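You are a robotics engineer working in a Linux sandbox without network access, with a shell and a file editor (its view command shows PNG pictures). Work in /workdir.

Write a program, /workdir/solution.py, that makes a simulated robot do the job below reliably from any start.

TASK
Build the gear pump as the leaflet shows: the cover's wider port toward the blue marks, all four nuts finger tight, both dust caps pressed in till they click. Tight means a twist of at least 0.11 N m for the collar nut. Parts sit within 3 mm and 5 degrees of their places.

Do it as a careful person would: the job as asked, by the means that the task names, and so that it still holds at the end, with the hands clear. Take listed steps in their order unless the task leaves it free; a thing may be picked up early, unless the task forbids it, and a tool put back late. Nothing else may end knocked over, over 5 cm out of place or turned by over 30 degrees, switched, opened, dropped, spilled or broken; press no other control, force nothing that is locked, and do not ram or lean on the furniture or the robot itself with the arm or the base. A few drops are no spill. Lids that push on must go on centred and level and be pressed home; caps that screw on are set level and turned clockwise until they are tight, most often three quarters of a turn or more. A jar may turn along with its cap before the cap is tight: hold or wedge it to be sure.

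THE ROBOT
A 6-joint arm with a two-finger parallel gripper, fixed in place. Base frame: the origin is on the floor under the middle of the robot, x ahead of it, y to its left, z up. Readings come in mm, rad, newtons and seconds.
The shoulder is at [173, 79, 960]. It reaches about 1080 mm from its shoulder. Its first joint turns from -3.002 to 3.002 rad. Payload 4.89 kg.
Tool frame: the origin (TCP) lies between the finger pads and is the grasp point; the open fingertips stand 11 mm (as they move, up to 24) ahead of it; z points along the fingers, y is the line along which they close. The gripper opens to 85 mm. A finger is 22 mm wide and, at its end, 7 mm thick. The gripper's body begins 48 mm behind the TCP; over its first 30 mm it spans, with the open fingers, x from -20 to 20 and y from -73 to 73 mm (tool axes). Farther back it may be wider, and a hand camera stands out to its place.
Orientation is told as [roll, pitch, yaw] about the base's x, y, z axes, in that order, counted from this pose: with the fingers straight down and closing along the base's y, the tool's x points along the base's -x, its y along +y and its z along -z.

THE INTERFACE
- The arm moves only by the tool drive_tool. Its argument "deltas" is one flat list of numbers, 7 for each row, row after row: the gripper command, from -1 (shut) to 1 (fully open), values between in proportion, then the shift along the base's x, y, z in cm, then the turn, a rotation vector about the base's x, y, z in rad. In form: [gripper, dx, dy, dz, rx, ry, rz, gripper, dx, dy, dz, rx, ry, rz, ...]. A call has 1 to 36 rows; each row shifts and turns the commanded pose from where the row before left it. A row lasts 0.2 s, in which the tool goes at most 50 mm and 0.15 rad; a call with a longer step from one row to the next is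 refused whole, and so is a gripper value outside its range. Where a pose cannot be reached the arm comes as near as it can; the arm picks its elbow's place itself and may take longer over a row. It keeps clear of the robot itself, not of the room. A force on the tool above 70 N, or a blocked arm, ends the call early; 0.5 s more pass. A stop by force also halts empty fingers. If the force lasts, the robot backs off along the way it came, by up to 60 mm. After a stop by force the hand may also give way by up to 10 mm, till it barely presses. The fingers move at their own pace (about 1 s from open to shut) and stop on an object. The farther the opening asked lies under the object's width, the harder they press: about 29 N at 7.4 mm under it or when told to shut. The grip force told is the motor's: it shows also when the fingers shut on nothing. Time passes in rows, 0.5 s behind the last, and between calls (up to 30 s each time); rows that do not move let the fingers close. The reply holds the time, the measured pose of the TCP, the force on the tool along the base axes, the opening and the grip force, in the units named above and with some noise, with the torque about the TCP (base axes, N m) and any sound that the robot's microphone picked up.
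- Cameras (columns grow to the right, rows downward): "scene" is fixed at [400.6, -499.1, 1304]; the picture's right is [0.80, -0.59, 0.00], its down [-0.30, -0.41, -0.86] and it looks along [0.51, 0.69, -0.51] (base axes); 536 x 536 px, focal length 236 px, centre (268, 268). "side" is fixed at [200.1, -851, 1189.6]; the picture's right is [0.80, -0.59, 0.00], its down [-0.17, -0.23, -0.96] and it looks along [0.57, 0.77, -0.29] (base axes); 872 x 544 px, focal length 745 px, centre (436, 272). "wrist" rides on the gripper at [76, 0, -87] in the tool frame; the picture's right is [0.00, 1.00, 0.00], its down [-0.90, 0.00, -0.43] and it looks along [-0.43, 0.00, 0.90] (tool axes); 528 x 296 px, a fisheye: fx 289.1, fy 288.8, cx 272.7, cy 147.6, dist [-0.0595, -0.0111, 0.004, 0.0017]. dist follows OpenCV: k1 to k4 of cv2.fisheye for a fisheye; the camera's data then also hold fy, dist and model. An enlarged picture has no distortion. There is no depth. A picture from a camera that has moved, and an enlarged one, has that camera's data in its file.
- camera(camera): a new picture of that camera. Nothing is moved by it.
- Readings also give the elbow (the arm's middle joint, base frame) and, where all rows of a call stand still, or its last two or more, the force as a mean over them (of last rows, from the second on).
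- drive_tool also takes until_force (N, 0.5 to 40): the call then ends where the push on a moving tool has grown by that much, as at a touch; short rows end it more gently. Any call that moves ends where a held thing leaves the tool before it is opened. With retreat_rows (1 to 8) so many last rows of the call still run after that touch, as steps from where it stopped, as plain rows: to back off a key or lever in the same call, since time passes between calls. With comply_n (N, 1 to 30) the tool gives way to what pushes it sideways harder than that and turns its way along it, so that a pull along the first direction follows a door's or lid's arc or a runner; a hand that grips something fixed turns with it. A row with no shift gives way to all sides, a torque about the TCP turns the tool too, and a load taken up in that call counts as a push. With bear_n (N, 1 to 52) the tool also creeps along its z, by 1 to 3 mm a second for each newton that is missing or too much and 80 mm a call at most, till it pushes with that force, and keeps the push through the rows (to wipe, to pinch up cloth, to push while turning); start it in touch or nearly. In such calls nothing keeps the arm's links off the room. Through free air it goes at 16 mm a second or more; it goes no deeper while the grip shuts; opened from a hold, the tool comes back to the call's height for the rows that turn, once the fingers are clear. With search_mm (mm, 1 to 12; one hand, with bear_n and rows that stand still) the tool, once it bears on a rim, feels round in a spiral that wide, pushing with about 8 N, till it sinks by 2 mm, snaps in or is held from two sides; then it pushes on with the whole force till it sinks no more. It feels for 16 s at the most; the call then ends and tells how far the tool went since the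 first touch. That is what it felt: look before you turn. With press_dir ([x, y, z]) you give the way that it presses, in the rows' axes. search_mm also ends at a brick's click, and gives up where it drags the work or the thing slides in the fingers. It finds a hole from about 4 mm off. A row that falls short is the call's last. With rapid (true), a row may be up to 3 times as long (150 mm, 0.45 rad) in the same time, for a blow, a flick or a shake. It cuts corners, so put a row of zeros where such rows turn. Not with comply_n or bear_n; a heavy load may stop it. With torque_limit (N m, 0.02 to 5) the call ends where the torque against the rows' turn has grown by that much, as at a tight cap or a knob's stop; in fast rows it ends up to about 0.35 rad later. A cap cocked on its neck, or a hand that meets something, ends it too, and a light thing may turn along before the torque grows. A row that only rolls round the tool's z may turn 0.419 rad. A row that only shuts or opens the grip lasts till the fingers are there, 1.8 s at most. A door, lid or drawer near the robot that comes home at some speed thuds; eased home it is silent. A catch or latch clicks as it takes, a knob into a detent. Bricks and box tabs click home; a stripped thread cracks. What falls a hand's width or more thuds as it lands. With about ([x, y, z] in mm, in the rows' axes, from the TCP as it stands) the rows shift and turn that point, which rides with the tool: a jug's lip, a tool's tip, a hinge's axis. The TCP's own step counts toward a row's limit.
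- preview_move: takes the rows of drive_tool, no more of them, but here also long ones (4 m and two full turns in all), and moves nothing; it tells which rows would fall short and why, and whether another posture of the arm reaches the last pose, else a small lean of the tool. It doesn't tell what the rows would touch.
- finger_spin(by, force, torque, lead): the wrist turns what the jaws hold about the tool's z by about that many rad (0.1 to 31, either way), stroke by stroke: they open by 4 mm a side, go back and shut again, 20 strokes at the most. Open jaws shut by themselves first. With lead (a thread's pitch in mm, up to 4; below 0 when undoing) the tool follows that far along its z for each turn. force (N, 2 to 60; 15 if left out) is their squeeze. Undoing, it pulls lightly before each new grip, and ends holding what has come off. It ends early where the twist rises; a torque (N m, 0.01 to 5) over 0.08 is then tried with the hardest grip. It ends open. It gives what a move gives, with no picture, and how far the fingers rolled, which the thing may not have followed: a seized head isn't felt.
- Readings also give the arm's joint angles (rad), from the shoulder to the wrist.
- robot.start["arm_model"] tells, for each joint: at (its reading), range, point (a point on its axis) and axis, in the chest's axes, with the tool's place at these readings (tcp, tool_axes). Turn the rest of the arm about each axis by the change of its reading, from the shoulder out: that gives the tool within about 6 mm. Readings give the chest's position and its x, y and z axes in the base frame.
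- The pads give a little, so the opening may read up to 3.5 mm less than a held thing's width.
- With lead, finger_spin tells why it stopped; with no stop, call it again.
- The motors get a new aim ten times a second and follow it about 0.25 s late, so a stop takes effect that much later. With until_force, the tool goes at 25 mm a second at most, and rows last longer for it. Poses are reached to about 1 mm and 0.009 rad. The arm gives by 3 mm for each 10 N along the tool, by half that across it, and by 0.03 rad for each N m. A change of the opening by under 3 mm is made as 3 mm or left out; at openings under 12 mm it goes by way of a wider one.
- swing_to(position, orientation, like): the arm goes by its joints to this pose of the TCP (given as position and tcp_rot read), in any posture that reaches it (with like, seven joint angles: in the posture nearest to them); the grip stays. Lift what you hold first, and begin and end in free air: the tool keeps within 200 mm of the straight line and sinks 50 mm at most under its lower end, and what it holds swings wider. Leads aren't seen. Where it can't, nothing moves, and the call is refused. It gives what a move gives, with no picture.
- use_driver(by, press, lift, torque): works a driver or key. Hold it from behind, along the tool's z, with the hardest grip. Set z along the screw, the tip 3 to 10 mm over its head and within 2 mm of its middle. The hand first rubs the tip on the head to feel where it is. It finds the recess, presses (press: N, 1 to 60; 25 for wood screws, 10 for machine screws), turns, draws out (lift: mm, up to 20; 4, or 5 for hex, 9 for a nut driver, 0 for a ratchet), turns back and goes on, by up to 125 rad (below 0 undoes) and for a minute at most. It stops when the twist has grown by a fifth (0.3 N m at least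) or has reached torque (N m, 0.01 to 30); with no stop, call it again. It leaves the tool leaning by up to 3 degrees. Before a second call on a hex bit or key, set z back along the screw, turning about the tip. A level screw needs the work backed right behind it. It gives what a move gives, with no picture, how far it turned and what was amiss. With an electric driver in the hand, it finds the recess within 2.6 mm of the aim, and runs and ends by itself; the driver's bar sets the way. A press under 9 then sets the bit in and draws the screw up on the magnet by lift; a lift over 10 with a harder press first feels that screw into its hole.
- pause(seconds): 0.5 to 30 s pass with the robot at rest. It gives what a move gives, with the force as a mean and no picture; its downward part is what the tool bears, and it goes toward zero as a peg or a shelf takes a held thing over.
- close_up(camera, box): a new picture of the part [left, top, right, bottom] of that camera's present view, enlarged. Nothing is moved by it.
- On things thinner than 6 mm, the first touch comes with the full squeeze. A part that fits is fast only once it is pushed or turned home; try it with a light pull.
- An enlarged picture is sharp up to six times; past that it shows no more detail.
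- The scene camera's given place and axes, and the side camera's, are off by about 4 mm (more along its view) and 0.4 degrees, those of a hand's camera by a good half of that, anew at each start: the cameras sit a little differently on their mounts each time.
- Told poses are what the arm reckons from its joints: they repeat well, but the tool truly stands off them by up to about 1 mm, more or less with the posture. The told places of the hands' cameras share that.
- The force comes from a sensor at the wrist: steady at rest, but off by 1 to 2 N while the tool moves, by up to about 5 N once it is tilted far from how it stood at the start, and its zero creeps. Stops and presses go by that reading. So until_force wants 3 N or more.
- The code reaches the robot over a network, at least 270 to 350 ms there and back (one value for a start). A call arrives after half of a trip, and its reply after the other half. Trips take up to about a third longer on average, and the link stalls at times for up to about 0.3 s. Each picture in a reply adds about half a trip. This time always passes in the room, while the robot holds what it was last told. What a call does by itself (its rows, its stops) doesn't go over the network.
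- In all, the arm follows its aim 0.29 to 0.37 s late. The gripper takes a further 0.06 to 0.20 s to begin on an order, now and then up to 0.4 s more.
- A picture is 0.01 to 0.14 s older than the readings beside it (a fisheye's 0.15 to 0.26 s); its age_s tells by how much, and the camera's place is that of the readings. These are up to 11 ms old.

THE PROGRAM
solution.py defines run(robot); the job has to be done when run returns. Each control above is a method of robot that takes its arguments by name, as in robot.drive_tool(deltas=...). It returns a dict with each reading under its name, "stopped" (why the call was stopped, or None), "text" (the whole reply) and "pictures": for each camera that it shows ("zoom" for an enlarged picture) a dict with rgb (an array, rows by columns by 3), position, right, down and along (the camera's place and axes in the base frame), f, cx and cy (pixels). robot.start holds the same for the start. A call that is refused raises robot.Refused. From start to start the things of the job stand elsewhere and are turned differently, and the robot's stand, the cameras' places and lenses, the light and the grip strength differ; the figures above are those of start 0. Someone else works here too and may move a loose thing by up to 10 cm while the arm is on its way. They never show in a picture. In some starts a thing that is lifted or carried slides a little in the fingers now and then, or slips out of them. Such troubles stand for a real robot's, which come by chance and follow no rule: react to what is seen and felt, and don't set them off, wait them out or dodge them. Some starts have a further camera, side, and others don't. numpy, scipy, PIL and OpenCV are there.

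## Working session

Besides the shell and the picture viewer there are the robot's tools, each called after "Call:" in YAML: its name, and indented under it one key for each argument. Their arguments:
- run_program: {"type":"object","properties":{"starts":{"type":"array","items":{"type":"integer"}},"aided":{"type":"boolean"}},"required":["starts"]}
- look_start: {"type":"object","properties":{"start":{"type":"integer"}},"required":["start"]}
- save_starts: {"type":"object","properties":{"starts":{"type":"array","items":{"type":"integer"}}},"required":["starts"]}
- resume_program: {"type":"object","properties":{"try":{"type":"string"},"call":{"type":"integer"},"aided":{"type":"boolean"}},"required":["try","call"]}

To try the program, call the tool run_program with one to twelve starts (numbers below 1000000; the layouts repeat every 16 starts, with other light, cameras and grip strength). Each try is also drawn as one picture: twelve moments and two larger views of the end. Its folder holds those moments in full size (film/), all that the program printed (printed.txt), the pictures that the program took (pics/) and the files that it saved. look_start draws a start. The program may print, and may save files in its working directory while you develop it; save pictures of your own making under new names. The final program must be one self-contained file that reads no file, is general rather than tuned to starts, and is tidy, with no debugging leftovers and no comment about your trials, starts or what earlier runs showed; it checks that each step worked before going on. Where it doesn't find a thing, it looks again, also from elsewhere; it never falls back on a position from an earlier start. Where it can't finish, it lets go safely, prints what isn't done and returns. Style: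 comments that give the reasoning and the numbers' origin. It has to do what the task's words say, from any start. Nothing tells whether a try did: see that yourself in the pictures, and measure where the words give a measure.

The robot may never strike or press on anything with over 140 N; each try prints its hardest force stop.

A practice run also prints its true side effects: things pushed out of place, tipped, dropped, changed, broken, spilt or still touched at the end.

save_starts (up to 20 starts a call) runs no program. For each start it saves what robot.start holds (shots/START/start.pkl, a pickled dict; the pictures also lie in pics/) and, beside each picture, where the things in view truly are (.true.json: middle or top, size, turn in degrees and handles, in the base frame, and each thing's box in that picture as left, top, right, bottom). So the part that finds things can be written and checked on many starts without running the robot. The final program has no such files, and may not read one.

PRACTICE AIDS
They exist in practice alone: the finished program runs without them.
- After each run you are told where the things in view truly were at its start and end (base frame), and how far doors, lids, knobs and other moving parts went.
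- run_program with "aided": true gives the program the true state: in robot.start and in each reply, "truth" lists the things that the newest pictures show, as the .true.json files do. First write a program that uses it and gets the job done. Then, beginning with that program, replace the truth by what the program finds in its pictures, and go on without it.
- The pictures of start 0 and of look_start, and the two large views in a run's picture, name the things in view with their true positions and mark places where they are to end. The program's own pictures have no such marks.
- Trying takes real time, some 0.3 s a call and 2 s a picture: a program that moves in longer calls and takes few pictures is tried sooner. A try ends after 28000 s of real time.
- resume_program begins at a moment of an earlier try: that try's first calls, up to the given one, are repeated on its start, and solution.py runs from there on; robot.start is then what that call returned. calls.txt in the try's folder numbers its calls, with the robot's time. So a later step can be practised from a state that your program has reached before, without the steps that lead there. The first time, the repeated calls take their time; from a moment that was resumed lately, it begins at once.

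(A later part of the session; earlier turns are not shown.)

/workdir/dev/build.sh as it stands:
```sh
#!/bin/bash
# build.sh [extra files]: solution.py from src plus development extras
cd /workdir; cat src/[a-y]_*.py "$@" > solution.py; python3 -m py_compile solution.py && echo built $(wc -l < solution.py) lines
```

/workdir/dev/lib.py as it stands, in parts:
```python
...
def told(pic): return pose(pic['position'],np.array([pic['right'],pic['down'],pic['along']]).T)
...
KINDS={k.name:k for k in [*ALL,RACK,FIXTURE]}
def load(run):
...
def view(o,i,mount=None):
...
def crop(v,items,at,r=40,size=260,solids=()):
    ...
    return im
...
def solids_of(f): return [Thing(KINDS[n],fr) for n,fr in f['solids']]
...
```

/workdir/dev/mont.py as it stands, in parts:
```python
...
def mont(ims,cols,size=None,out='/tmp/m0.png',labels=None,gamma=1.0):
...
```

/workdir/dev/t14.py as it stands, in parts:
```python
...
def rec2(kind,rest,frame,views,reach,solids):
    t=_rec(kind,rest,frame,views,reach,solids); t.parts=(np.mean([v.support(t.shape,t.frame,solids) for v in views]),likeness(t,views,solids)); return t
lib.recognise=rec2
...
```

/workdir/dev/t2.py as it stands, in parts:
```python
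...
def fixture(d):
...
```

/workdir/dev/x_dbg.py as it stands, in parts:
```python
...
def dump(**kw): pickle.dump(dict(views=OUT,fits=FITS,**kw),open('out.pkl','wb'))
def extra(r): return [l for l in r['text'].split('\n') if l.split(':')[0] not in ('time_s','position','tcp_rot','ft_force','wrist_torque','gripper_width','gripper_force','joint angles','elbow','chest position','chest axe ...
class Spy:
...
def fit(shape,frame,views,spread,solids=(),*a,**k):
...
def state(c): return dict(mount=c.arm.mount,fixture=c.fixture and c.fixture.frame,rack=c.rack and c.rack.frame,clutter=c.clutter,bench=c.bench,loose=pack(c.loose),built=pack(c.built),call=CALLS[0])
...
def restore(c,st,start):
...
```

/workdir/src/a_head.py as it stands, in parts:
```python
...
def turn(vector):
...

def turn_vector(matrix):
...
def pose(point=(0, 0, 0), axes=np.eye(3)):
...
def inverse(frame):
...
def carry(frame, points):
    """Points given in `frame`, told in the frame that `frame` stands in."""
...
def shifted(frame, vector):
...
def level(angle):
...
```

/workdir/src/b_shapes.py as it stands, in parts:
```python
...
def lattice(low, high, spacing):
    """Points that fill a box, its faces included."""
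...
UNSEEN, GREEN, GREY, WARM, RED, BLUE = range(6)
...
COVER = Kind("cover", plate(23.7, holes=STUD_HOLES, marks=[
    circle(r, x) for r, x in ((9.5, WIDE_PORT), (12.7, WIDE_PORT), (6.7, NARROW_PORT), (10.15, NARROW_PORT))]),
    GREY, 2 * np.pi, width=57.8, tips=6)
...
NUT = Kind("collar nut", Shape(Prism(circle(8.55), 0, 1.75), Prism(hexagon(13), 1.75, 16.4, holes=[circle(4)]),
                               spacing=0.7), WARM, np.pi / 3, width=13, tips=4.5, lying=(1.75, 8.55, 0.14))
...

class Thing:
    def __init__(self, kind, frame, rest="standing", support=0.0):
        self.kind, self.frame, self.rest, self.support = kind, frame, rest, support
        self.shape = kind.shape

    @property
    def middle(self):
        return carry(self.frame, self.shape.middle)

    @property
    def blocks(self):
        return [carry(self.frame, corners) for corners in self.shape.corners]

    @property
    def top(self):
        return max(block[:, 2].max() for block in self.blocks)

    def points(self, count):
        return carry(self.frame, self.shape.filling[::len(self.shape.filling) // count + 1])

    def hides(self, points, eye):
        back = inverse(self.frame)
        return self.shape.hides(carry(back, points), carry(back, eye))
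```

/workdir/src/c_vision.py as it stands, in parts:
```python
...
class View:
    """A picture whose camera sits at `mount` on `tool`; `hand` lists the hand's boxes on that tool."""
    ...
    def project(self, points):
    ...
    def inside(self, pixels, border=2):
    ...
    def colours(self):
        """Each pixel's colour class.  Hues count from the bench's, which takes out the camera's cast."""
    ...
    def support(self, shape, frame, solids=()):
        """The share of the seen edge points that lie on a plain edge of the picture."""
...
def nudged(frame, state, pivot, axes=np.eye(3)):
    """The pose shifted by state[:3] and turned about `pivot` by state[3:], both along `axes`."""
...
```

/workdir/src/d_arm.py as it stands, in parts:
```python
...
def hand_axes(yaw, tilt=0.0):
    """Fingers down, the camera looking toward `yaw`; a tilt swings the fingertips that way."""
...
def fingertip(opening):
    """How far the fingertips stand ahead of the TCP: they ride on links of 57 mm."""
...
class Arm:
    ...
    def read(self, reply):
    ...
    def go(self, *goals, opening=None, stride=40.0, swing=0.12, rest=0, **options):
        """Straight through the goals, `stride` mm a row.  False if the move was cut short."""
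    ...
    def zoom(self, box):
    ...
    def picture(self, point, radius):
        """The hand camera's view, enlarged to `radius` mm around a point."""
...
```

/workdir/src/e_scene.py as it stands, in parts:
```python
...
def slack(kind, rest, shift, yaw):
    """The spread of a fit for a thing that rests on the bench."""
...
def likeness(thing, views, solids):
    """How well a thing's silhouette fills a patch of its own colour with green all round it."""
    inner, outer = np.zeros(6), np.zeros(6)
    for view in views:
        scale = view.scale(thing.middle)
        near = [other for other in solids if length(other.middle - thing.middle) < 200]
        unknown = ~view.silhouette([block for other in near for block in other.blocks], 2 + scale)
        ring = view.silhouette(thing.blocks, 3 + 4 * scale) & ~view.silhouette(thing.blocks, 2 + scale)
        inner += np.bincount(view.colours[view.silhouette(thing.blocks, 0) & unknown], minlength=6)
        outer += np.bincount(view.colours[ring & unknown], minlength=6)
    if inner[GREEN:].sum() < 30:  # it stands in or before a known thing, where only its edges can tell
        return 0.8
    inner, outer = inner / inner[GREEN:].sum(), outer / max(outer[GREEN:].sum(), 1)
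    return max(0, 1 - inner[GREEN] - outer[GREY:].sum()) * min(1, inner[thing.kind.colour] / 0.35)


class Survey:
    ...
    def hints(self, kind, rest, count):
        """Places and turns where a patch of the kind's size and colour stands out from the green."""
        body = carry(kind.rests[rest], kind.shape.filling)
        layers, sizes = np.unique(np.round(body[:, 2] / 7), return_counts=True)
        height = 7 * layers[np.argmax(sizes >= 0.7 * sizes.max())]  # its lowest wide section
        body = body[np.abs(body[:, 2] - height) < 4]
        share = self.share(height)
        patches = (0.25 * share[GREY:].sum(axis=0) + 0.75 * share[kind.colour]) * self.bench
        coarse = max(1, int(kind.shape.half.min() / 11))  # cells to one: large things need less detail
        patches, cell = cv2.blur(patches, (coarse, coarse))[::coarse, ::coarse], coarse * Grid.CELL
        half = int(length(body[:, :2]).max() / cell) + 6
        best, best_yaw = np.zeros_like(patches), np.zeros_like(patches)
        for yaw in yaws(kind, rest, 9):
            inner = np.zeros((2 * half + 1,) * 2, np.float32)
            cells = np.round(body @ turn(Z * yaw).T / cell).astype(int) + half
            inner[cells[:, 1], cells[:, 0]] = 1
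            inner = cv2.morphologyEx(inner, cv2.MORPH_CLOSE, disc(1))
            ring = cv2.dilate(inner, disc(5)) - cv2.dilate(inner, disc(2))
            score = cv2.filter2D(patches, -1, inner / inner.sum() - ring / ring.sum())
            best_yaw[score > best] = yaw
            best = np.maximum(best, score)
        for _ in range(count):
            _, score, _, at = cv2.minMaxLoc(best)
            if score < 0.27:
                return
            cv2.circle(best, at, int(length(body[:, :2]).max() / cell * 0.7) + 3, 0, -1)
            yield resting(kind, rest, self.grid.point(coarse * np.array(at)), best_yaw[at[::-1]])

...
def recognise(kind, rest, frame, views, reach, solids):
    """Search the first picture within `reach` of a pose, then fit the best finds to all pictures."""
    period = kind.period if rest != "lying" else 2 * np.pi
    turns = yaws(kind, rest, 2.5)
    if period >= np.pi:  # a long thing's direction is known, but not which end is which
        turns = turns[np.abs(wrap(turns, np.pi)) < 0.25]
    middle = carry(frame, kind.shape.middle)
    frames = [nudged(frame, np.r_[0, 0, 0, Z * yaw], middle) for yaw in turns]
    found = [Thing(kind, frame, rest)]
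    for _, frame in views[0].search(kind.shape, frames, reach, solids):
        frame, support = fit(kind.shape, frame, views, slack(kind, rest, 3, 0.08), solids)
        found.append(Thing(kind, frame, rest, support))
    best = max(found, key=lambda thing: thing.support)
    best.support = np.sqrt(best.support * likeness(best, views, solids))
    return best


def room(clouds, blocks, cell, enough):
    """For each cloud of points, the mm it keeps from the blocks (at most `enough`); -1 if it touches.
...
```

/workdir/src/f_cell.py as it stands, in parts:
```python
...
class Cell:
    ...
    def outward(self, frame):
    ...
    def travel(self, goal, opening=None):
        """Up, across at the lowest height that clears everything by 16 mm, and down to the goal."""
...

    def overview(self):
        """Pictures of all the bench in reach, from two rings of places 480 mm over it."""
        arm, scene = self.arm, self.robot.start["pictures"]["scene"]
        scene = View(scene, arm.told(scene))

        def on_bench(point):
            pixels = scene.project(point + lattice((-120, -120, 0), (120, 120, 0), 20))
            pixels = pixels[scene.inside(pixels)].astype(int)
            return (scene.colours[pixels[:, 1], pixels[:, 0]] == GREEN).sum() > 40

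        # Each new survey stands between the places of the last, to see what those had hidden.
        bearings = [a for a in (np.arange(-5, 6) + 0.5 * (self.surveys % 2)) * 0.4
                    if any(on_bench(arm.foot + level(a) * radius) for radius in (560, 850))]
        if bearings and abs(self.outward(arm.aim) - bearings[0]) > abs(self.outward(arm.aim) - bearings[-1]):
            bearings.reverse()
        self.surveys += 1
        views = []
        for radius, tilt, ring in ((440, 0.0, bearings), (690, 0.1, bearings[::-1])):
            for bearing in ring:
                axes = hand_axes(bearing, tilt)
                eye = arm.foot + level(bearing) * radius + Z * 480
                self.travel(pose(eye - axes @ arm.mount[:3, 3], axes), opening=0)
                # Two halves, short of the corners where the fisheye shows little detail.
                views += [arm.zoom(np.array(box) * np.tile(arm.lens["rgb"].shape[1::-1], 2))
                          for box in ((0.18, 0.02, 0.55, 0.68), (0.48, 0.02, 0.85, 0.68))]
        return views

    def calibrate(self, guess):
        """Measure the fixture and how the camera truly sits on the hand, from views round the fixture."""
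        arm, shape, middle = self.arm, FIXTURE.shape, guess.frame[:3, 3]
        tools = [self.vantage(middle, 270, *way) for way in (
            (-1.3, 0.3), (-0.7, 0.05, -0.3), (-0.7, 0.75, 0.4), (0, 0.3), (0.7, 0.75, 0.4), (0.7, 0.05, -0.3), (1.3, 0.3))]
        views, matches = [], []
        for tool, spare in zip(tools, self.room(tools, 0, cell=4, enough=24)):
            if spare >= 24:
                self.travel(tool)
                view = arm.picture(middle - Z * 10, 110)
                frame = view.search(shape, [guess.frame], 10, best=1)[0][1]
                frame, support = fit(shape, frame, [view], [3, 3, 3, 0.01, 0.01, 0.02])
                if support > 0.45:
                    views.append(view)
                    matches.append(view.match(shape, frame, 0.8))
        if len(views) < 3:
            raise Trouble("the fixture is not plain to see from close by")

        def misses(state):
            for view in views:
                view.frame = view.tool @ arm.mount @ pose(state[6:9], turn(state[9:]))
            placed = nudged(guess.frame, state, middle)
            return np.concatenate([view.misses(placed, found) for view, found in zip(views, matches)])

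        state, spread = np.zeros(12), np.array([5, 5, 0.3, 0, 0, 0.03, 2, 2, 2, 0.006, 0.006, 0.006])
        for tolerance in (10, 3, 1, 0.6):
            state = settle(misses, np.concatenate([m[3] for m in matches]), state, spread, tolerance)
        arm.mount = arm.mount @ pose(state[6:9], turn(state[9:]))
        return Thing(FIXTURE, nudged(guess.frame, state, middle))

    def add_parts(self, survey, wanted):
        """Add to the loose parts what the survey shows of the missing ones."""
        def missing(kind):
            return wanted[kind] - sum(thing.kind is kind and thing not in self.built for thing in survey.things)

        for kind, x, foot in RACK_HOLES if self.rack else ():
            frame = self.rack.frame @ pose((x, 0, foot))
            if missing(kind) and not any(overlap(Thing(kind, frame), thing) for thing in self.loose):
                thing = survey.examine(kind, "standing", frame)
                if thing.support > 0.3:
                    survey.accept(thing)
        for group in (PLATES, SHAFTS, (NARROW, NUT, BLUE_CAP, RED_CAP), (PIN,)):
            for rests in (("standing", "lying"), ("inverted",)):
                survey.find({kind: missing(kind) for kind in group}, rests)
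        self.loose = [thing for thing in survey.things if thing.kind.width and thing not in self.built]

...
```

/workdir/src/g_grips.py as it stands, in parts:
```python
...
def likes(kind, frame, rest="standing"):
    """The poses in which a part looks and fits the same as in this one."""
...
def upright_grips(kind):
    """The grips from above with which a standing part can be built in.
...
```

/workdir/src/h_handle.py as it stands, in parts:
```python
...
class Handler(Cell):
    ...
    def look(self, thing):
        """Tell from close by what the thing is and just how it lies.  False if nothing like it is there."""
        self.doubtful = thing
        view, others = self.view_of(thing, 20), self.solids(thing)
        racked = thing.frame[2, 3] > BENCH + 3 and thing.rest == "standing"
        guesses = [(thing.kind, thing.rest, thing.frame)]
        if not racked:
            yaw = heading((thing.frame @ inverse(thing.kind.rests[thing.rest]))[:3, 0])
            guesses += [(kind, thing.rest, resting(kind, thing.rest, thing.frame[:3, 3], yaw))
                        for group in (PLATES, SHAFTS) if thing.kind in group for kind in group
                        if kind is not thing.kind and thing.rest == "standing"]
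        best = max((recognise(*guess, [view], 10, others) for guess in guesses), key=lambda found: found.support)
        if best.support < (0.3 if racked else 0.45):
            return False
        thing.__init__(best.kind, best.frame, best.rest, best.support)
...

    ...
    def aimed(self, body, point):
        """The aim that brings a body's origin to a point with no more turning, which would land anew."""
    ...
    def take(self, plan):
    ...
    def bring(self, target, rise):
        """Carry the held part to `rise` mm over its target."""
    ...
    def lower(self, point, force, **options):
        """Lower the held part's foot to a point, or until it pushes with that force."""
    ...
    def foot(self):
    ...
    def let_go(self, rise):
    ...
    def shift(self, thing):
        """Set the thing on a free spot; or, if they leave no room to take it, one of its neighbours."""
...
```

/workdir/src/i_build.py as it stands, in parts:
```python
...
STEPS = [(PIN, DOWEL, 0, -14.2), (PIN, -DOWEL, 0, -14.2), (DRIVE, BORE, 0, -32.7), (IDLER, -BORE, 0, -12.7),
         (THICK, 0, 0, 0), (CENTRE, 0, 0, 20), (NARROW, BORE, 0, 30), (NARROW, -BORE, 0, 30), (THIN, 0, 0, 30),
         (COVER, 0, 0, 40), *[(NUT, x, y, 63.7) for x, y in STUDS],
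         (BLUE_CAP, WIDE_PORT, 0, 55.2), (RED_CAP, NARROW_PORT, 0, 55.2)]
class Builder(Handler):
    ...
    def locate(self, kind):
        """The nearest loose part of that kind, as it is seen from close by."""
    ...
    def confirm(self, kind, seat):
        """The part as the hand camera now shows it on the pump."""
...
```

View /tmp/m0.png

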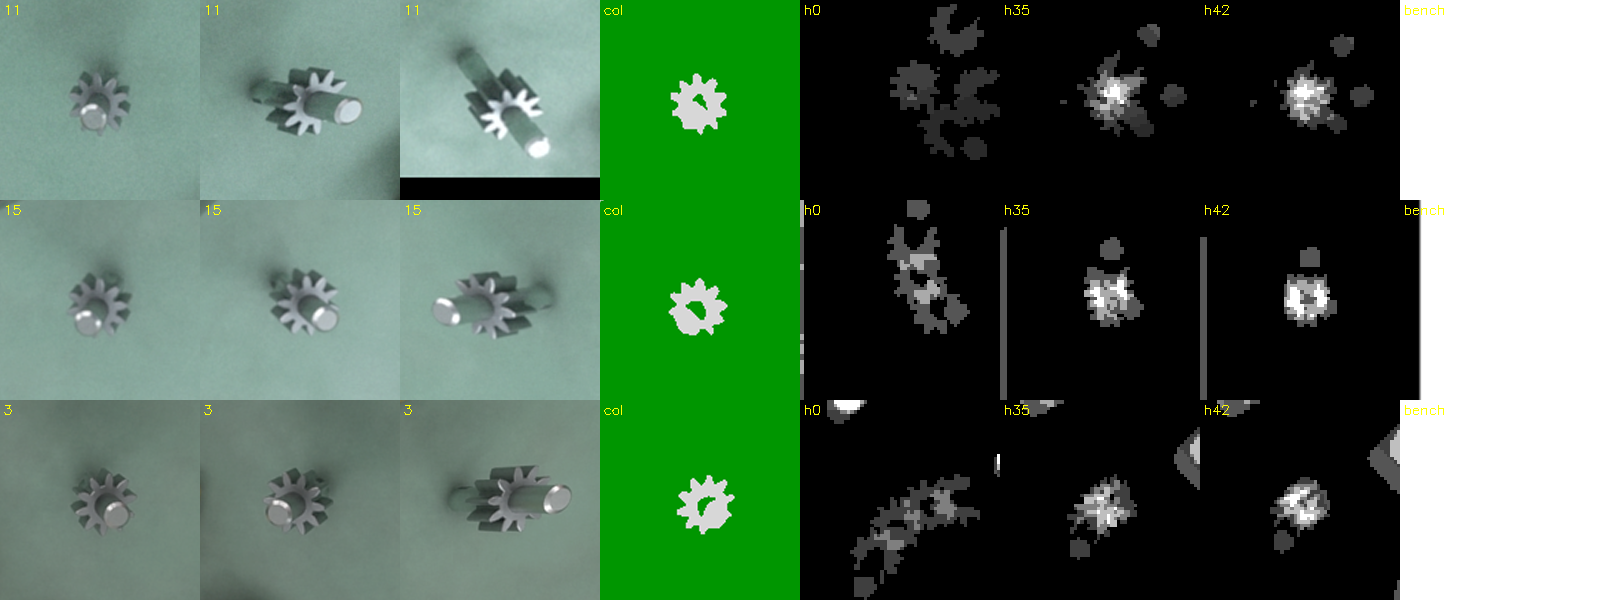

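```bash
cd /workdir && python3 - <<'E'
p='src/e_scene.py'; s=open(p).read()
s=s.replace('''        layers, sizes = np.unique(np.round(body[:, 2] / 7), return_counts=True)
        height = 7 * layers[np.argmax(sizes >= 0.7 * sizes.max())]  # its lowest wide section
        body = body[np.abs(body[:, 2] - height) < 4]
        share = self.share(height)
''','''        # Steel walls mirror the bench, so the patch is sought at the top of the highest wide section.
        layers = np.arange(0, body[:, 2].max(), 5) + 5
        sections = [body[(body[:, 2] < z) & (body[:, 2] > z - 7)] for z in layers]
        sizes = np.array([len(np.unique(np.round(section[:, :2] / 3), axis=0)) for section in sections])
        k = np.flatnonzero(sizes >= 0.7 * sizes.max())[-1]
        body, share = sections[k], self.share(min(layers[k], np.round(body[:, 2].max() / 5) * 5))
''')
s=s.replace('''    return max(0, 1 - inner[GREEN] - outer[GREY:].sum()) * min(1, inner[thing.kind.colour] / 0.35)''',
'''    # Steel walls mirror the bench, and a hull takes in the gaps of teeth: up to 40 % of it may be green.
    filled = min(1, (1 - inner[GREEN]) / (0.6 if thing.kind.colour == GREY else 0.95))
    return max(0, filled - outer[GREY:].sum()) * min(1, inner[thing.kind.colour] / 0.35)''')
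s=s.replace('''    best = max(found, key=lambda thing: thing.support)
''','''    best = max(found, key=lambda thing: thing.support)
    if len(views) > 1:  # far pictures disagree by up to 1 mm, so each judges the pose that suits it best
        best.support = np.mean([fit(kind.shape, best.frame, [view], slack(kind, rest, 0.7, 0), solids,
                                    reaches=(1.2, 0.7))[1] for view in views])
    best.edges = best.support
''')
open(p,'w').write(s)
p='dev/t14.py'; s=open(p).read()
s=s.replace("np.mean([v.support(t.shape,t.frame,solids) for v in views])","t.edges")
open(p,'w').write(s)
E
python3 dev/t14.py 015_start3 015_start11 015_start15 015_start8 012_start2 012_start5 -v
```

```text
015_start3 t 17 missing ['drive gear', 'narrow gear'] false [('drive gear', 'standing', array([642., 154., 786.]), np.float64(0.31))] maxerr 1.4
   true: drivs 0.12/0.80 idles 0.72/1.00 dowes 0.65/0.80 dowes 0.61/0.80 cents 0.95/1.00 thics 0.92/1.00 thins 0.90/0.99 coves 0.88/1.00 colls 0.84/1.00 colls 0.83/1.00 colls 0.82/1.00 blues 0.82/1.00 colls 0.78/1.00 narrs 0.74/1.00 red l 0.67/0.99
   rejected: racks* 0.21/0.38
015_start11 t 23 missing [] false [] maxerr 1.2
   true: idles 0.68/1.00 dowes 0.57/0.80 dowes 0.55/0.80 thins 0.91/1.00 thics 0.89/0.99 cents 0.85/1.00 coves 0.79/1.00 drivs 0.72/0.69 colls 0.79/1.00 colls 0.79/1.00 colls 0.77/1.00 colls 0.77/1.00 blues 0.74/1.00 narrs 0.63/0.96 narrs 0.62/0.98 red l 0.55/0.99
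   rejected: racks* 0.20/0.33
015_start15 t 27 missing [] false [] maxerr 2.0
   true: idles 0.65/0.80 dowes 0.38/1.00 dowes 0.38/1.00 thics 0.86/1.00 cents 0.86/1.00 coves 0.81/1.00 thins 0.81/0.99 drivs 0.63/0.74 blues 0.79/1.00 colls 0.77/1.00 colls 0.69/0.99 colls 0.68/1.00 colls 0.69/0.98 narrs 0.60/1.00 narrs 0.55/1.00 red l 0.42/0.97
   rejected: racks* 0.14/0.39
015_start8 t 33 missing [] false [] maxerr 1.0
   true: idles 0.75/1.00 dowes 0.63/1.00 dowes 0.62/0.80 cents 0.97/1.00 thics 0.95/1.00 coves 0.92/1.00 thins 0.87/1.00 drivs 0.77/0.82 colls 0.87/1.00 colls 0.84/1.00 colls 0.81/1.00 colls 0.81/1.00 blues 0.79/1.00 narrs 0.76/1.00 narrs 0.70/0.99 red l 0.68/1.00
   rejected: racks* 0.16/0.40 racks* 0.14/0.45 cents 0.37/0.71
012_start2 t 29 missing [] false [] maxerr 1.4
   true: idles 0.64/1.00 dowes 0.55/0.80 dowes 0.52/0.80 thics 0.85/1.00 coves 0.81/1.00 thins 0.77/1.00 cents 0.63/1.00 drivs 0.65/0.86 blues 0.70/1.00 colls 0.70/1.00 colls 0.70/1.00 colls 0.69/1.00 red l 0.58/1.00 colls 0.53/1.00 narrs 0.55/0.97 narrs 0.52/1.00
   rejected: racks* 0.10/0.29 racks* 0.14/0.36
012_start5 t 27 missing [] false [] maxerr 1.5
   true: idles 0.62/1.00 dowes 0.58/0.80 dowes 0.54/0.80 cents 0.87/1.00 thics 0.86/1.00 thins 0.81/1.00 coves 0.80/1.00 drivl 0.38/0.74 blues 0.81/1.00 colls 0.79/1.00 colls 0.78/1.00 colls 0.76/1.00 colls 0.73/1.00 narrs 0.61/1.00 red l 0.49/0.95 narrs 0.45/1.00
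   rejected: racks* 0.06/0.17 cents 0.26/0.69
```

```bash
cd /workdir && python3 - <<'E'
p='src/f_cell.py'; s=open(p).read()
a=s.index('    def overview(self'); b=s.index('    def calibrate(self')
s=s[:a]+'''    def overview(self):
        """Pictures of all the bench in reach, from three rings of places 480 mm over it."""
        arm, scene = self.arm, self.robot.start["pictures"]["scene"]
        scene = View(scene, arm.told(scene))

        def on_bench(point):
            pixels = scene.project(point + lattice((-120, -120, 0), (120, 120, 0), 20))
            pixels = pixels[scene.inside(pixels)].astype(int)
            return (scene.colours[pixels[:, 1], pixels[:, 0]] == GREEN).sum() > 40

        views = []
        for radius, step, tilt in ((350, 0.6, 0.0), (550, 0.45, 0.0), (730, 0.37, 0.1)):
            # Each new survey stands between the places of the last, to see what those had hidden.
            bearings = [a for a in (np.arange(-6, 7) + 0.5 * (self.surveys % 2)) * step
                        if abs(a) < 2.3 and on_bench(arm.foot + level(a) * (radius + 150))]
            if bearings and self.outward(arm.aim) > np.mean(bearings):
                bearings.reverse()
            for bearing in bearings:
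                axes = hand_axes(bearing, tilt)
                eye = arm.foot + level(bearing) * radius + Z * 480
                self.travel(pose(eye - axes @ arm.mount[:3, 3], axes), opening=0)
                # Two halves, short of the corners where the fisheye shows little detail.
                views += [arm.zoom(np.array(box) * np.tile(arm.lens["rgb"].shape[1::-1], 2))
                          for box in ((0.18, 0.02, 0.55, 0.68), (0.48, 0.02, 0.85, 0.68))]
        self.surveys += 1
        return views

'''+s[b:]
s=s.replace("                if thing.support > 0.3:\n","                if thing.edges > 0.28:  # against wood only the edges tell; an empty hole gives under 0.2\n")
open(p,'w').write(s)
p='src/e_scene.py'; s=open(p).read()
s=s.replace('''    best.edges = best.support
    best.support = np.sqrt(best.support * likeness(best, views, solids))
''','''    best.edges, best.support = best.support, np.sqrt(best.support * likeness(best, views, solids))
''')
open(p,'w').write(s)
p='src/b_shapes.py'; s=open(p).read()
s=s.replace('''class Thing:
    def __init__(self, kind, frame, rest="standing", support=0.0):
        self.kind, self.frame, self.rest, self.support = kind, frame, rest, support
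        self.shape = kind.shape
''','''class Thing:
    """A thing at a pose.  How well pictures bear it out, from 0 to 1: by its `edges`, and in all."""

    def __init__(self, kind, frame, rest="standing", support=0.0):
        self.kind, self.shape, self.frame, self.rest = kind, kind.shape, frame, rest
        self.support = self.edges = support
''')
open(p,'w').write(s)
p='src/h_handle.py'; s=open(p).read()
s=s.replace("        if best.support < (0.3 if racked else 0.45):\n","        if (best.edges if racked else best.support) < 0.5:\n")
open(p,'w').write(s)
E
cat >> dev/x_dbg.py <<'E'
def resumed(robot,run,call):
    o=pickle.load(open('/workdir/runs/%s/out.pkl'%run,'rb')); st=[s for s in o['states'] if s['call']==call][-1]
    now=robot.start; s=Spy(robot); s.start=o['start']; c=Builder(s); s.arm=c.arm; restore(c,st,o['start']); CALLS[0]=call
    c.arm.read(now); c.arm.aim=c.arm.tool; c.arm.asked=c.arm.opening
    if 'held' in st:
        k=STEPS[len(c.built)][0]; c.held=Thing(k,st['held']); c.gripped=c.arm.opening; c.arm.asked=max(0,k.width-8)
    return c,st
E
cat > dev/e8.py <<'E'
def run(robot):
    c,st=resumed(robot,'015_start8',254); arm=c.arm; T=st['target']
    try:
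        for k in range(4):
            r=arm.read(c.robot.finger_spin(by=20,lead=1.25,torque=0.16))
            print('z',c.foot[2]-T[2,3],'xy',c.foot[:2]-T[:2,3],'q7',arm.joints[6],'w',arm.opening,'F',arm.force,r['time_s'],r['stopped'],extra(r))
            v=arm.picture(T[:3,3]+Z*8,25)
    finally: dump(start=c.robot.start,**state(c))
E
dev/build.sh dev/x_dbg.py dev/e8.py
```

```text
built 1552 lines
```

Call:
resume_program:
  try: "015_start8"
  call: 254

```text
start 8: the program ran to its end; ended at 869 s after 8 calls; force stops 0; side effects: none; picture: runs/016_start8/film.png
truly, at the start (base frame, mm): dowel pin middle [859.0, -263.0, 775.0], turned -91.0 degrees; dowel pin middle [859.0, -305.0, 775.0], turned -91.0 degrees; drive gear middle [636.0, -31.0, 779.0], turned -113.0 degrees; idler gear middle [860.0, -215.0, 795.0], turned -91.0 degrees; thick gear housing middle [770.0, 101.0, 750.0], turned 103.0 degrees; centre plate middle [571.0, 319.0, 745.0], turned 138.0 degrees; narrow gear middle [581.0, -244.0, 745.0], turned 17.0 degrees; narrow gear middle [560.0, 6.0, 745.0], turned 32.0 degrees; thin gear housing middle [632.0, 154.0, 745.0], turned -88.0 degrees; pump cover middle [849.0, 354.0, 752.0], turned -163.0 degrees; collar nut middle [806.0, 20.0, 748.0], turned 37.0 degrees; collar nut middle [567.0, -316.0, 748.0], turned 113.0 degrees; collar nut middle [759.0, -450.0, 748.0], turned -10.0 degrees; collar nut middle [513.0, -296.0, 748.0], turned -176.0 degrees; inlet dust cap middle [709.0, -517.0, 751.0], turned -154.0 degrees; outlet dust cap middle [557.0, -386.0, 749.0], turned 2.0 degrees
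truly, at the end (base frame, mm): dowel pin middle [730.0, -14.0, 803.0], turned -74.0 degrees; dowel pin middle [730.0, -86.0, 802.0], turned -71.0 degrees; drive gear middle [730.0, -37.0, 794.0], turned -18.0 degrees; idler gear middle [730.0, -63.0, 803.0], turned -179.0 degrees; thick gear housing middle [730.0, -50.0, 796.0], turned 90.0 degrees; centre plate middle [730.0, -50.0, 811.0], turned 90.0 degrees; narrow gear middle [730.0, -63.0, 821.0], turned -45.0 degrees; narrow gear middle [730.0, -38.0, 821.0], turned 135.0 degrees; thin gear housing middle [730.0, -50.0, 821.0], turned 90.0 degrees; pump cover middle [730.0, -50.0, 838.0], turned -90.0 degrees; collar nut middle [806.0, 20.0, 748.0], turned 37.0 degrees; collar nut middle [567.0, -316.0, 748.0], turned 113.0 degrees; collar nut middle [759.0, -450.0, 748.0], turned -10.0 degrees; collar nut middle [710.0, -16.0, 858.0], turned 171.0 degrees; inlet dust cap middle [709.0, -517.0, 751.0], turned -154.0 degrees; outlet dust cap middle [557.0, -386.0, 749.0], turned 2.0 degrees
z 4.074716604119658 xy [-0.03 -0.23] q7 2.559 w 21.1 F [ 0.2 -0.2  0.5] 754.9 None ['mean force: [0.38, -0.3, 0.46]', 'fingers rolled: 17.977', 'strokes: 7']
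z 0.7746355208859086 xy [0.24 0.14] q7 2.552 w 19.9 F [ 0.6 -0.4  0.2] 818.9 None ['mean force: [0.6, -0.46, 0.29]', 'fingers rolled: 15.708', 'strokes: 6']
z 0.0688350352921816 xy [0.38 0.07] q7 -0.682 w 19.9 F [ 0.2 -0.2  0.5] 854.4 the twist at the wrist rose to the torque asked for ['mean force: [0.29, -0.27, 0.5]', 'fingers rolled: 3.91', 'strokes: 4', 'stopped: the twist at the wrist rose to the torque asked for']
z 0.06843351596558023 xy [ 0.3  -0.03] q7 -0.623 w 19.9 F [ 0.7 -0.4  0.4] 867.9 the twist at the wrist rose to the torque asked for ['mean force: [0.38, -0.29, 0.42]', 'fingers rolled: 0.0', 'strokes: 2', 'stopped: the twist at the wrist rose to the torque asked for']
```

```bash
cd /workdir && cat > dev/sv.py <<'E'
from lib import *
o=load(sys.argv[1]); idx=[int(a) for a in sys.argv[2:]] or range(len(o['views']))
mont([cv2.imdecode(o['views'][i]['pic']['rgb'],1) for i in idx],4,size=(330,330),gamma=0.7,labels=list(idx))
E
python3 dev/sv.py 016_start8; cut -c1-330 runs/016_start8/trace.txt | head -3; cat runs/016_start8/calls.txt | tail -3
```

```text
  #255 t755 finger 0 {'by': 20, 'lead': 1.25, 'torque': 0.16} p [710.5 -16.1 882.4] d [ 0.6  0.1 -2.2] r [   -2     0 -2260] F [ 0.2 -0.2  0.5] T [0.05 0.03 0.  ] w 21.1 0.1  ['mean force: [0.38, -0.3, 0.46]', 'fingers rolled: 17.977', 'strokes: 7']
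  #257 t819 finger 0 {'by': 20, 'lead': 1.25, 'torque': 0.16} p [710.9 -16.1 879.1] d [ 1.   0.1 -5.5] r [   -1    18 -2257] F [ 0.6 -0.4  0.2] T [0.06 0.07 0.02] w 19.9 0.0  ['mean force: [0.6, -0.46, 0.29]', 'fingers rolled: 15.708', 'strokes: 6']
  #259 t854 finger 0 {'by': 20, 'lead': 1.25, 'torque': 0.16} p [710.2 -16.4 878.4] d [ 0.3 -0.2 -6.2] r [ -4  11 978] F [ 0.2 -0.2  0.5] T [ 0.04  0.04 -0.01] w 19.9 0.1 the twist at the wrist rose to the torque asked for ['mean force: [0.29, -0.27, 0.5]', 'fingers rolled: 3.91', 'strokes: 4', 'stopped: the twist at the wrist r
260 854.7 s close_up
261 867.9 s finger_spin
262 868.3 s close_up
```

View /tmp/m0.png

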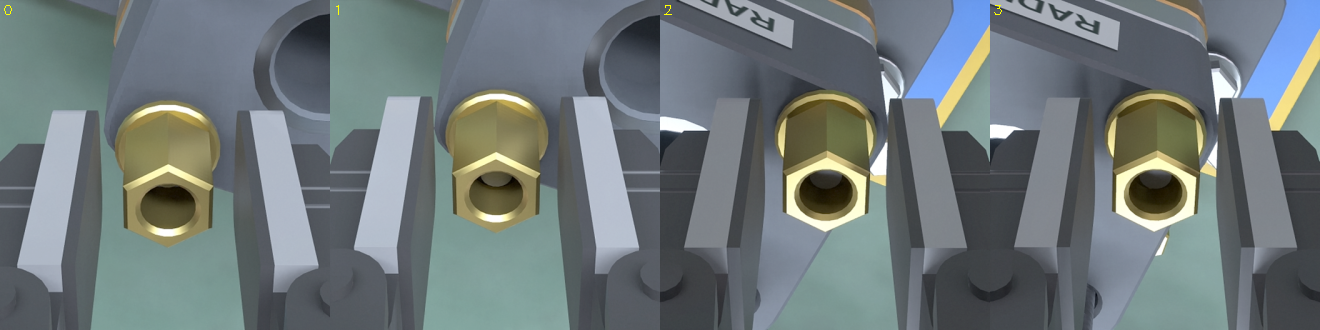

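```bash
cd /workdir && cat > dev/e8.py <<'E'
def run(robot):
    c,st=resumed(robot,'015_start8',254); arm=c.arm; T=st['target']
    try:
        c.let_go(40); c.built.append(Thing(NUT,shifted(T,Z*7.5)))
        for kind,*place in STEPS[14:]:
            seat=c.seat(kind,place)
            for _ in range(4):
                thing=c.locate(kind)
                plan=thing.rest=='standing' and c.plan(thing,upright_grips(kind),likes(kind,seat))
                if plan: break
                c.shift(thing)
            c.take(plan); T=plan.target
            c.bring(T,c.fixture.top+12-T[2,3])
            c.lower(T[:3,3],6); print(kind.name,'gripped',c.gripped,'touch',c.foot[2]-T[2,3],arm.force,extra(arm.reply)[:1])
            c.let_go(25)
            t=c.confirm(kind,T); print('seen',t.frame[:3,3]-T[:3,3],t.support)
            arm.go(arm.aim,opening=0,rest=2)
            tips=pose(Z*fingertip(0)); top=T[:3,3]+Z*kind.shape.height
            arm.go(c.aimed(tips,top+Z*9),rest=1)
            for k in range(16):
                ok=arm.go(shifted(arm.aim,-Z*1.5),stride=1,rest=2)
                print('   z %.1f aim %.1f F %.1f'%(carry(arm.tool,tips[:3,3])[2]-top[2],carry(arm.aim,tips[:3,3])[2]-top[2],arm.force[2]),[l for l in extra(arm.reply) if 'mean' not in l])
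                if arm.force[2]>46 or not ok: break
            arm.go(shifted(arm.tool,Z*35),rest=1)
            t=c.confirm(kind,T); print('seen',t.frame[:3,3]-T[:3,3],t.support); c.built.append(t)
    except Trouble as e: print('TROUBLE',e)
    finally: dump(start=c.robot.start,**state(c))
E
dev/build.sh dev/x_dbg.py dev/e8.py
```

```text
built 1571 lines
```

Call:
resume_program:
  try: "015_start8"
  call: 254

```text
start 8: the program ran to its end; ended at 878 s after 88 calls; force stops 0; side effects: none; picture: runs/017_start8/film.png
truly, at the start (base frame, mm): dowel pin middle [859.0, -263.0, 775.0], turned -91.0 degrees; dowel pin middle [859.0, -305.0, 775.0], turned -91.0 degrees; drive gear middle [636.0, -31.0, 779.0], turned -113.0 degrees; idler gear middle [860.0, -215.0, 795.0], turned -91.0 degrees; thick gear housing middle [770.0, 101.0, 750.0], turned 103.0 degrees; centre plate middle [571.0, 319.0, 745.0], turned 138.0 degrees; narrow gear middle [581.0, -244.0, 745.0], turned 17.0 degrees; narrow gear middle [560.0, 6.0, 745.0], turned 32.0 degrees; thin gear housing middle [632.0, 154.0, 745.0], turned -88.0 degrees; pump cover middle [849.0, 354.0, 752.0], turned -163.0 degrees; collar nut middle [806.0, 20.0, 748.0], turned 37.0 degrees; collar nut middle [567.0, -316.0, 748.0], turned 113.0 degrees; collar nut middle [759.0, -450.0, 748.0], turned -10.0 degrees; collar nut middle [513.0, -296.0, 748.0], turned -176.0 degrees; inlet dust cap middle [709.0, -517.0, 751.0], turned -154.0 degrees; outlet dust cap middle [557.0, -386.0, 749.0], turned 2.0 degrees
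truly, at the end (base frame, mm): thick gear housing middle [730.0, -50.0, 796.0], turned 90.0 degrees; centre plate middle [730.0, -50.0, 811.0], turned 90.0 degrees; thin gear housing middle [730.0, -50.0, 821.0], turned 90.0 degrees; pump cover middle [731.0, -50.0, 838.0], turned -90.0 degrees; collar nut middle [806.0, 20.0, 748.0], turned 37.0 degrees; collar nut middle [567.0, -316.0, 748.0], turned 113.0 degrees; collar nut middle [759.0, -450.0, 748.0], turned -10.0 degrees; collar nut middle [710.0, -16.0, 866.0], turned 180.0 degrees; inlet dust cap middle [731.0, -37.0, 854.0], turned 176.0 degrees; outlet dust cap middle [730.0, -64.0, 854.0], turned 90.0 degrees; gear stand middle [860.0, -231.0, 759.0], turned -91.0 degrees; leaflet middle [1056.0, -29.0, 873.0], turned -89.0 degrees
blue cap gripped 19.6 touch 1.9271280968711153 [ 0.5 -0.2  1.7] ["stopped in row 12: the force on the tool changed by as much as was asked; the commanded pose now lies on the row's line, as far along as the tool got"]
seen [ 0.28 -0.1   2.1 ] 0.9508928571428571
   z 7.4 aim 7.5 F 0.5 []
   z 6.1 aim 6.0 F 0.3 []
   z 4.4 aim 4.5 F 0.1 []
   z 2.9 aim 3.0 F 0.1 []
   z 1.6 aim 1.5 F 0.8 []
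   z 1.5 aim 0.0 F 2.8 []
   z 1.4 aim -1.5 F 7.1 []
   z 1.2 aim -3.0 F 9.2 []
   z 1.1 aim -4.5 F 12.8 []
   z 1.1 aim -6.0 F 15.2 []
   z 0.9 aim -7.5 F 19.3 []
   z 0.2 aim -9.0 F 19.8 ['heard: snap']
   z 0.1 aim -10.5 F 24.0 []
   z 0.1 aim -12.0 F 26.0 []
   z 0.1 aim -13.5 F 27.9 []
   z 0.1 aim -15.0 F 32.0 []
seen [0.41 0.01 0.93] 0.9611650485436893
red cap gripped 14.4 touch 1.8205644550342868 [ 1.1 -0.1  1.2] ["stopped in row 12: the force on the tool changed by as much as was asked; the commanded pose now lies on the row's line, as far along as the tool got"]
seen [ 0.06 -0.12  1.72] 0.9719101123595506
   z 7.3 aim 7.5 F 0.2 []
   z 5.8 aim 6.0 F 0.4 []
   z 4.9 aim 4.5 F 0.7 []
   z 2.8 aim 3.0 F 0.4 []
   z 1.4 aim 1.5 F 0.7 []
   z 1.4 aim 0.0 F 3.3 []
   z 1.3 aim -1.5 F 7.1 []
   z 1.4 aim -3.0 F 8.9 []
   z 1.3 aim -4.5 F 13.0 []
   z 1.3 aim -6.0 F 15.0 []
   z 1.2 aim -7.5 F 16.8 []
   z 1.1 aim -9.0 F 20.9 []
   z 0.0 aim -10.5 F 21.2 ['heard: snap']
   z -0.1 aim -12.0 F 25.2 []
   z -0.1 aim -13.5 F 27.6 []
   z -0.1 aim -15.0 F 31.8 []
seen [ 0.4  -0.01  0.26] 0.9488636363636364
```

```bash
cd /workdir && cat > dev/t17.py <<'E'
from lib import *
o=load(sys.argv[1]); ims=[]
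for i in sys.argv[2:]:
    f=o['fits'][int(i)]; v=view(o,f['view'],o['views'][f['view']]['mount']); k=KINDS[f['kind']]; R=v.tool[:3,:3]
    tip=carry(v.tool,Z*(fingertip(o['views'][f['view']]['w'])-5)); res=[]; t0=time.time()
    for dz in (0,2.5,5,7.5,10):
        for ry in (0,0.1,-0.1,0.2,-0.2):
            g=shifted(nudged(f['prior'],np.r_[0,0,0,R[:,1]*ry],tip),-Z*dz)
            fr,s=fit(k.shape,g,[v],[2,0.3,2,0.004,0.08,0.01],axes=R,reaches=(2.5,1.8,1.2,0.8,0.6))
            res.append((s,dz,ry,fr))
    res.sort(key=lambda r:-r[0]); print(k.name,time.time()-t0)
    for s,dz,ry,fr in res[:5]: print('  %.2f'%s,dz,ry,R.T@(carry(fr,k.shape.middle)-carry(f['prior'],k.shape.middle)),1000*R.T@turn_vector(fr@inverse(f['prior'])))
E
python3 dev/t17.py 014_start1 28 2 50
```

```text
thick housing 0.9615840911865234
  0.98 5 0 [0.29 0.02 6.26] [ 0.16  1.57 -4.68]
  0.98 5 0.1 [0.3  0.02 6.25] [ 0.34  2.17 -4.65]
  0.98 5 -0.1 [0.27 0.02 6.27] [-0.01  0.95 -4.68]
  0.98 7.5 0 [0.25 0.02 6.32] [ 0.17  0.98 -4.67]
  0.98 7.5 0.1 [0.27 0.02 6.31] [ 0.34  1.61 -4.67]
dowel pin 0.7810955047607422
  0.95 2.5 0 [-0.72 -0.09  1.35] [ 0.28 12.79  0.01]
  0.94 0 0 [ 0.24 -0.08 -0.3 ] [0.36 3.85 0.01]
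  0.88 0 -0.2 [-4.1  -0.02 -0.5 ] [  -0.52 -136.76   -0.41]
  0.86 0 -0.1 [-1.6  -0.08 -0.34] [  0.21 -56.32   0.11]
  0.83 0 0.1 [ 2.29 -0.14 -0.34] [ 0.82 70.27 -0.4 ]
narrow gear 1.321152925491333
  0.92 0 0.1 [-0.07 -0.05  0.05] [-0.03  0.06 -0.87]
  0.92 2.5 0.1 [-0.69 -0.05  0.9 ] [  0.02 -10.11  -0.98]
  0.92 2.5 0 [-0.78 -0.05  0.98] [ -0.   -21.63  -1.35]
  0.92 0 0 [-0.2  -0.05  0.18] [ -0.02 -15.24  -1.12]
  0.91 0 -0.1 [-0.31 -0.05  0.26] [ -0.05 -28.36  -0.97]
```

```bash
cd /workdir && cat > dev/t18.py <<'E'
from lib import *
ims=[];lab=[]
for run in sys.argv[1:]:
    o=load(run)
    for i,f in enumerate(o['fits']):
        if f['kind']=='cover' and f['support']>0.7:
            v=view(o,f['view'],o['views'][f['view']]['mount']); S=solids_of(f)
            r=[fit(COVER.shape,f['frame']@pose(axes=turn(Z*a)),[v],[.5,.5,.3,0,0,.01],S)[1] for a in (0,np.pi)]
            print(run,i,f['who'],np.round(r,2))
            if f['who'] in('confirm','look'):
                ims.append(crop(v,[(COVER.shape,f['frame'])]*(f['who']=='look'),carry(f['frame'],COVER.shape.middle),75,300,S)); lab.append(run+f['who'])
mont(ims,3 if len(ims)<7 else 4,labels=lab)
E
python3 dev/t18.py 015_start3 015_start8 015_start15
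```

```text
015_start3 48 look [0.93 0.74]
015_start3 52 take [0.87 0.7 ]
015_start3 53 check_held [0.93 0.66]
015_start3 54 confirm [0.86 0.66]
015_start8 57 look [0.84 0.66]
015_start8 61 take [0.95 0.75]
015_start8 62 check_held [0.91 0.67]
015_start8 63 confirm [0.86 0.66]
015_start15 47 look [0.81 0.59]
015_start15 51 take [0.83 0.66]
015_start15 52 check_held [0.91 0.63]
015_start15 53 confirm [0.83 0.63]
```

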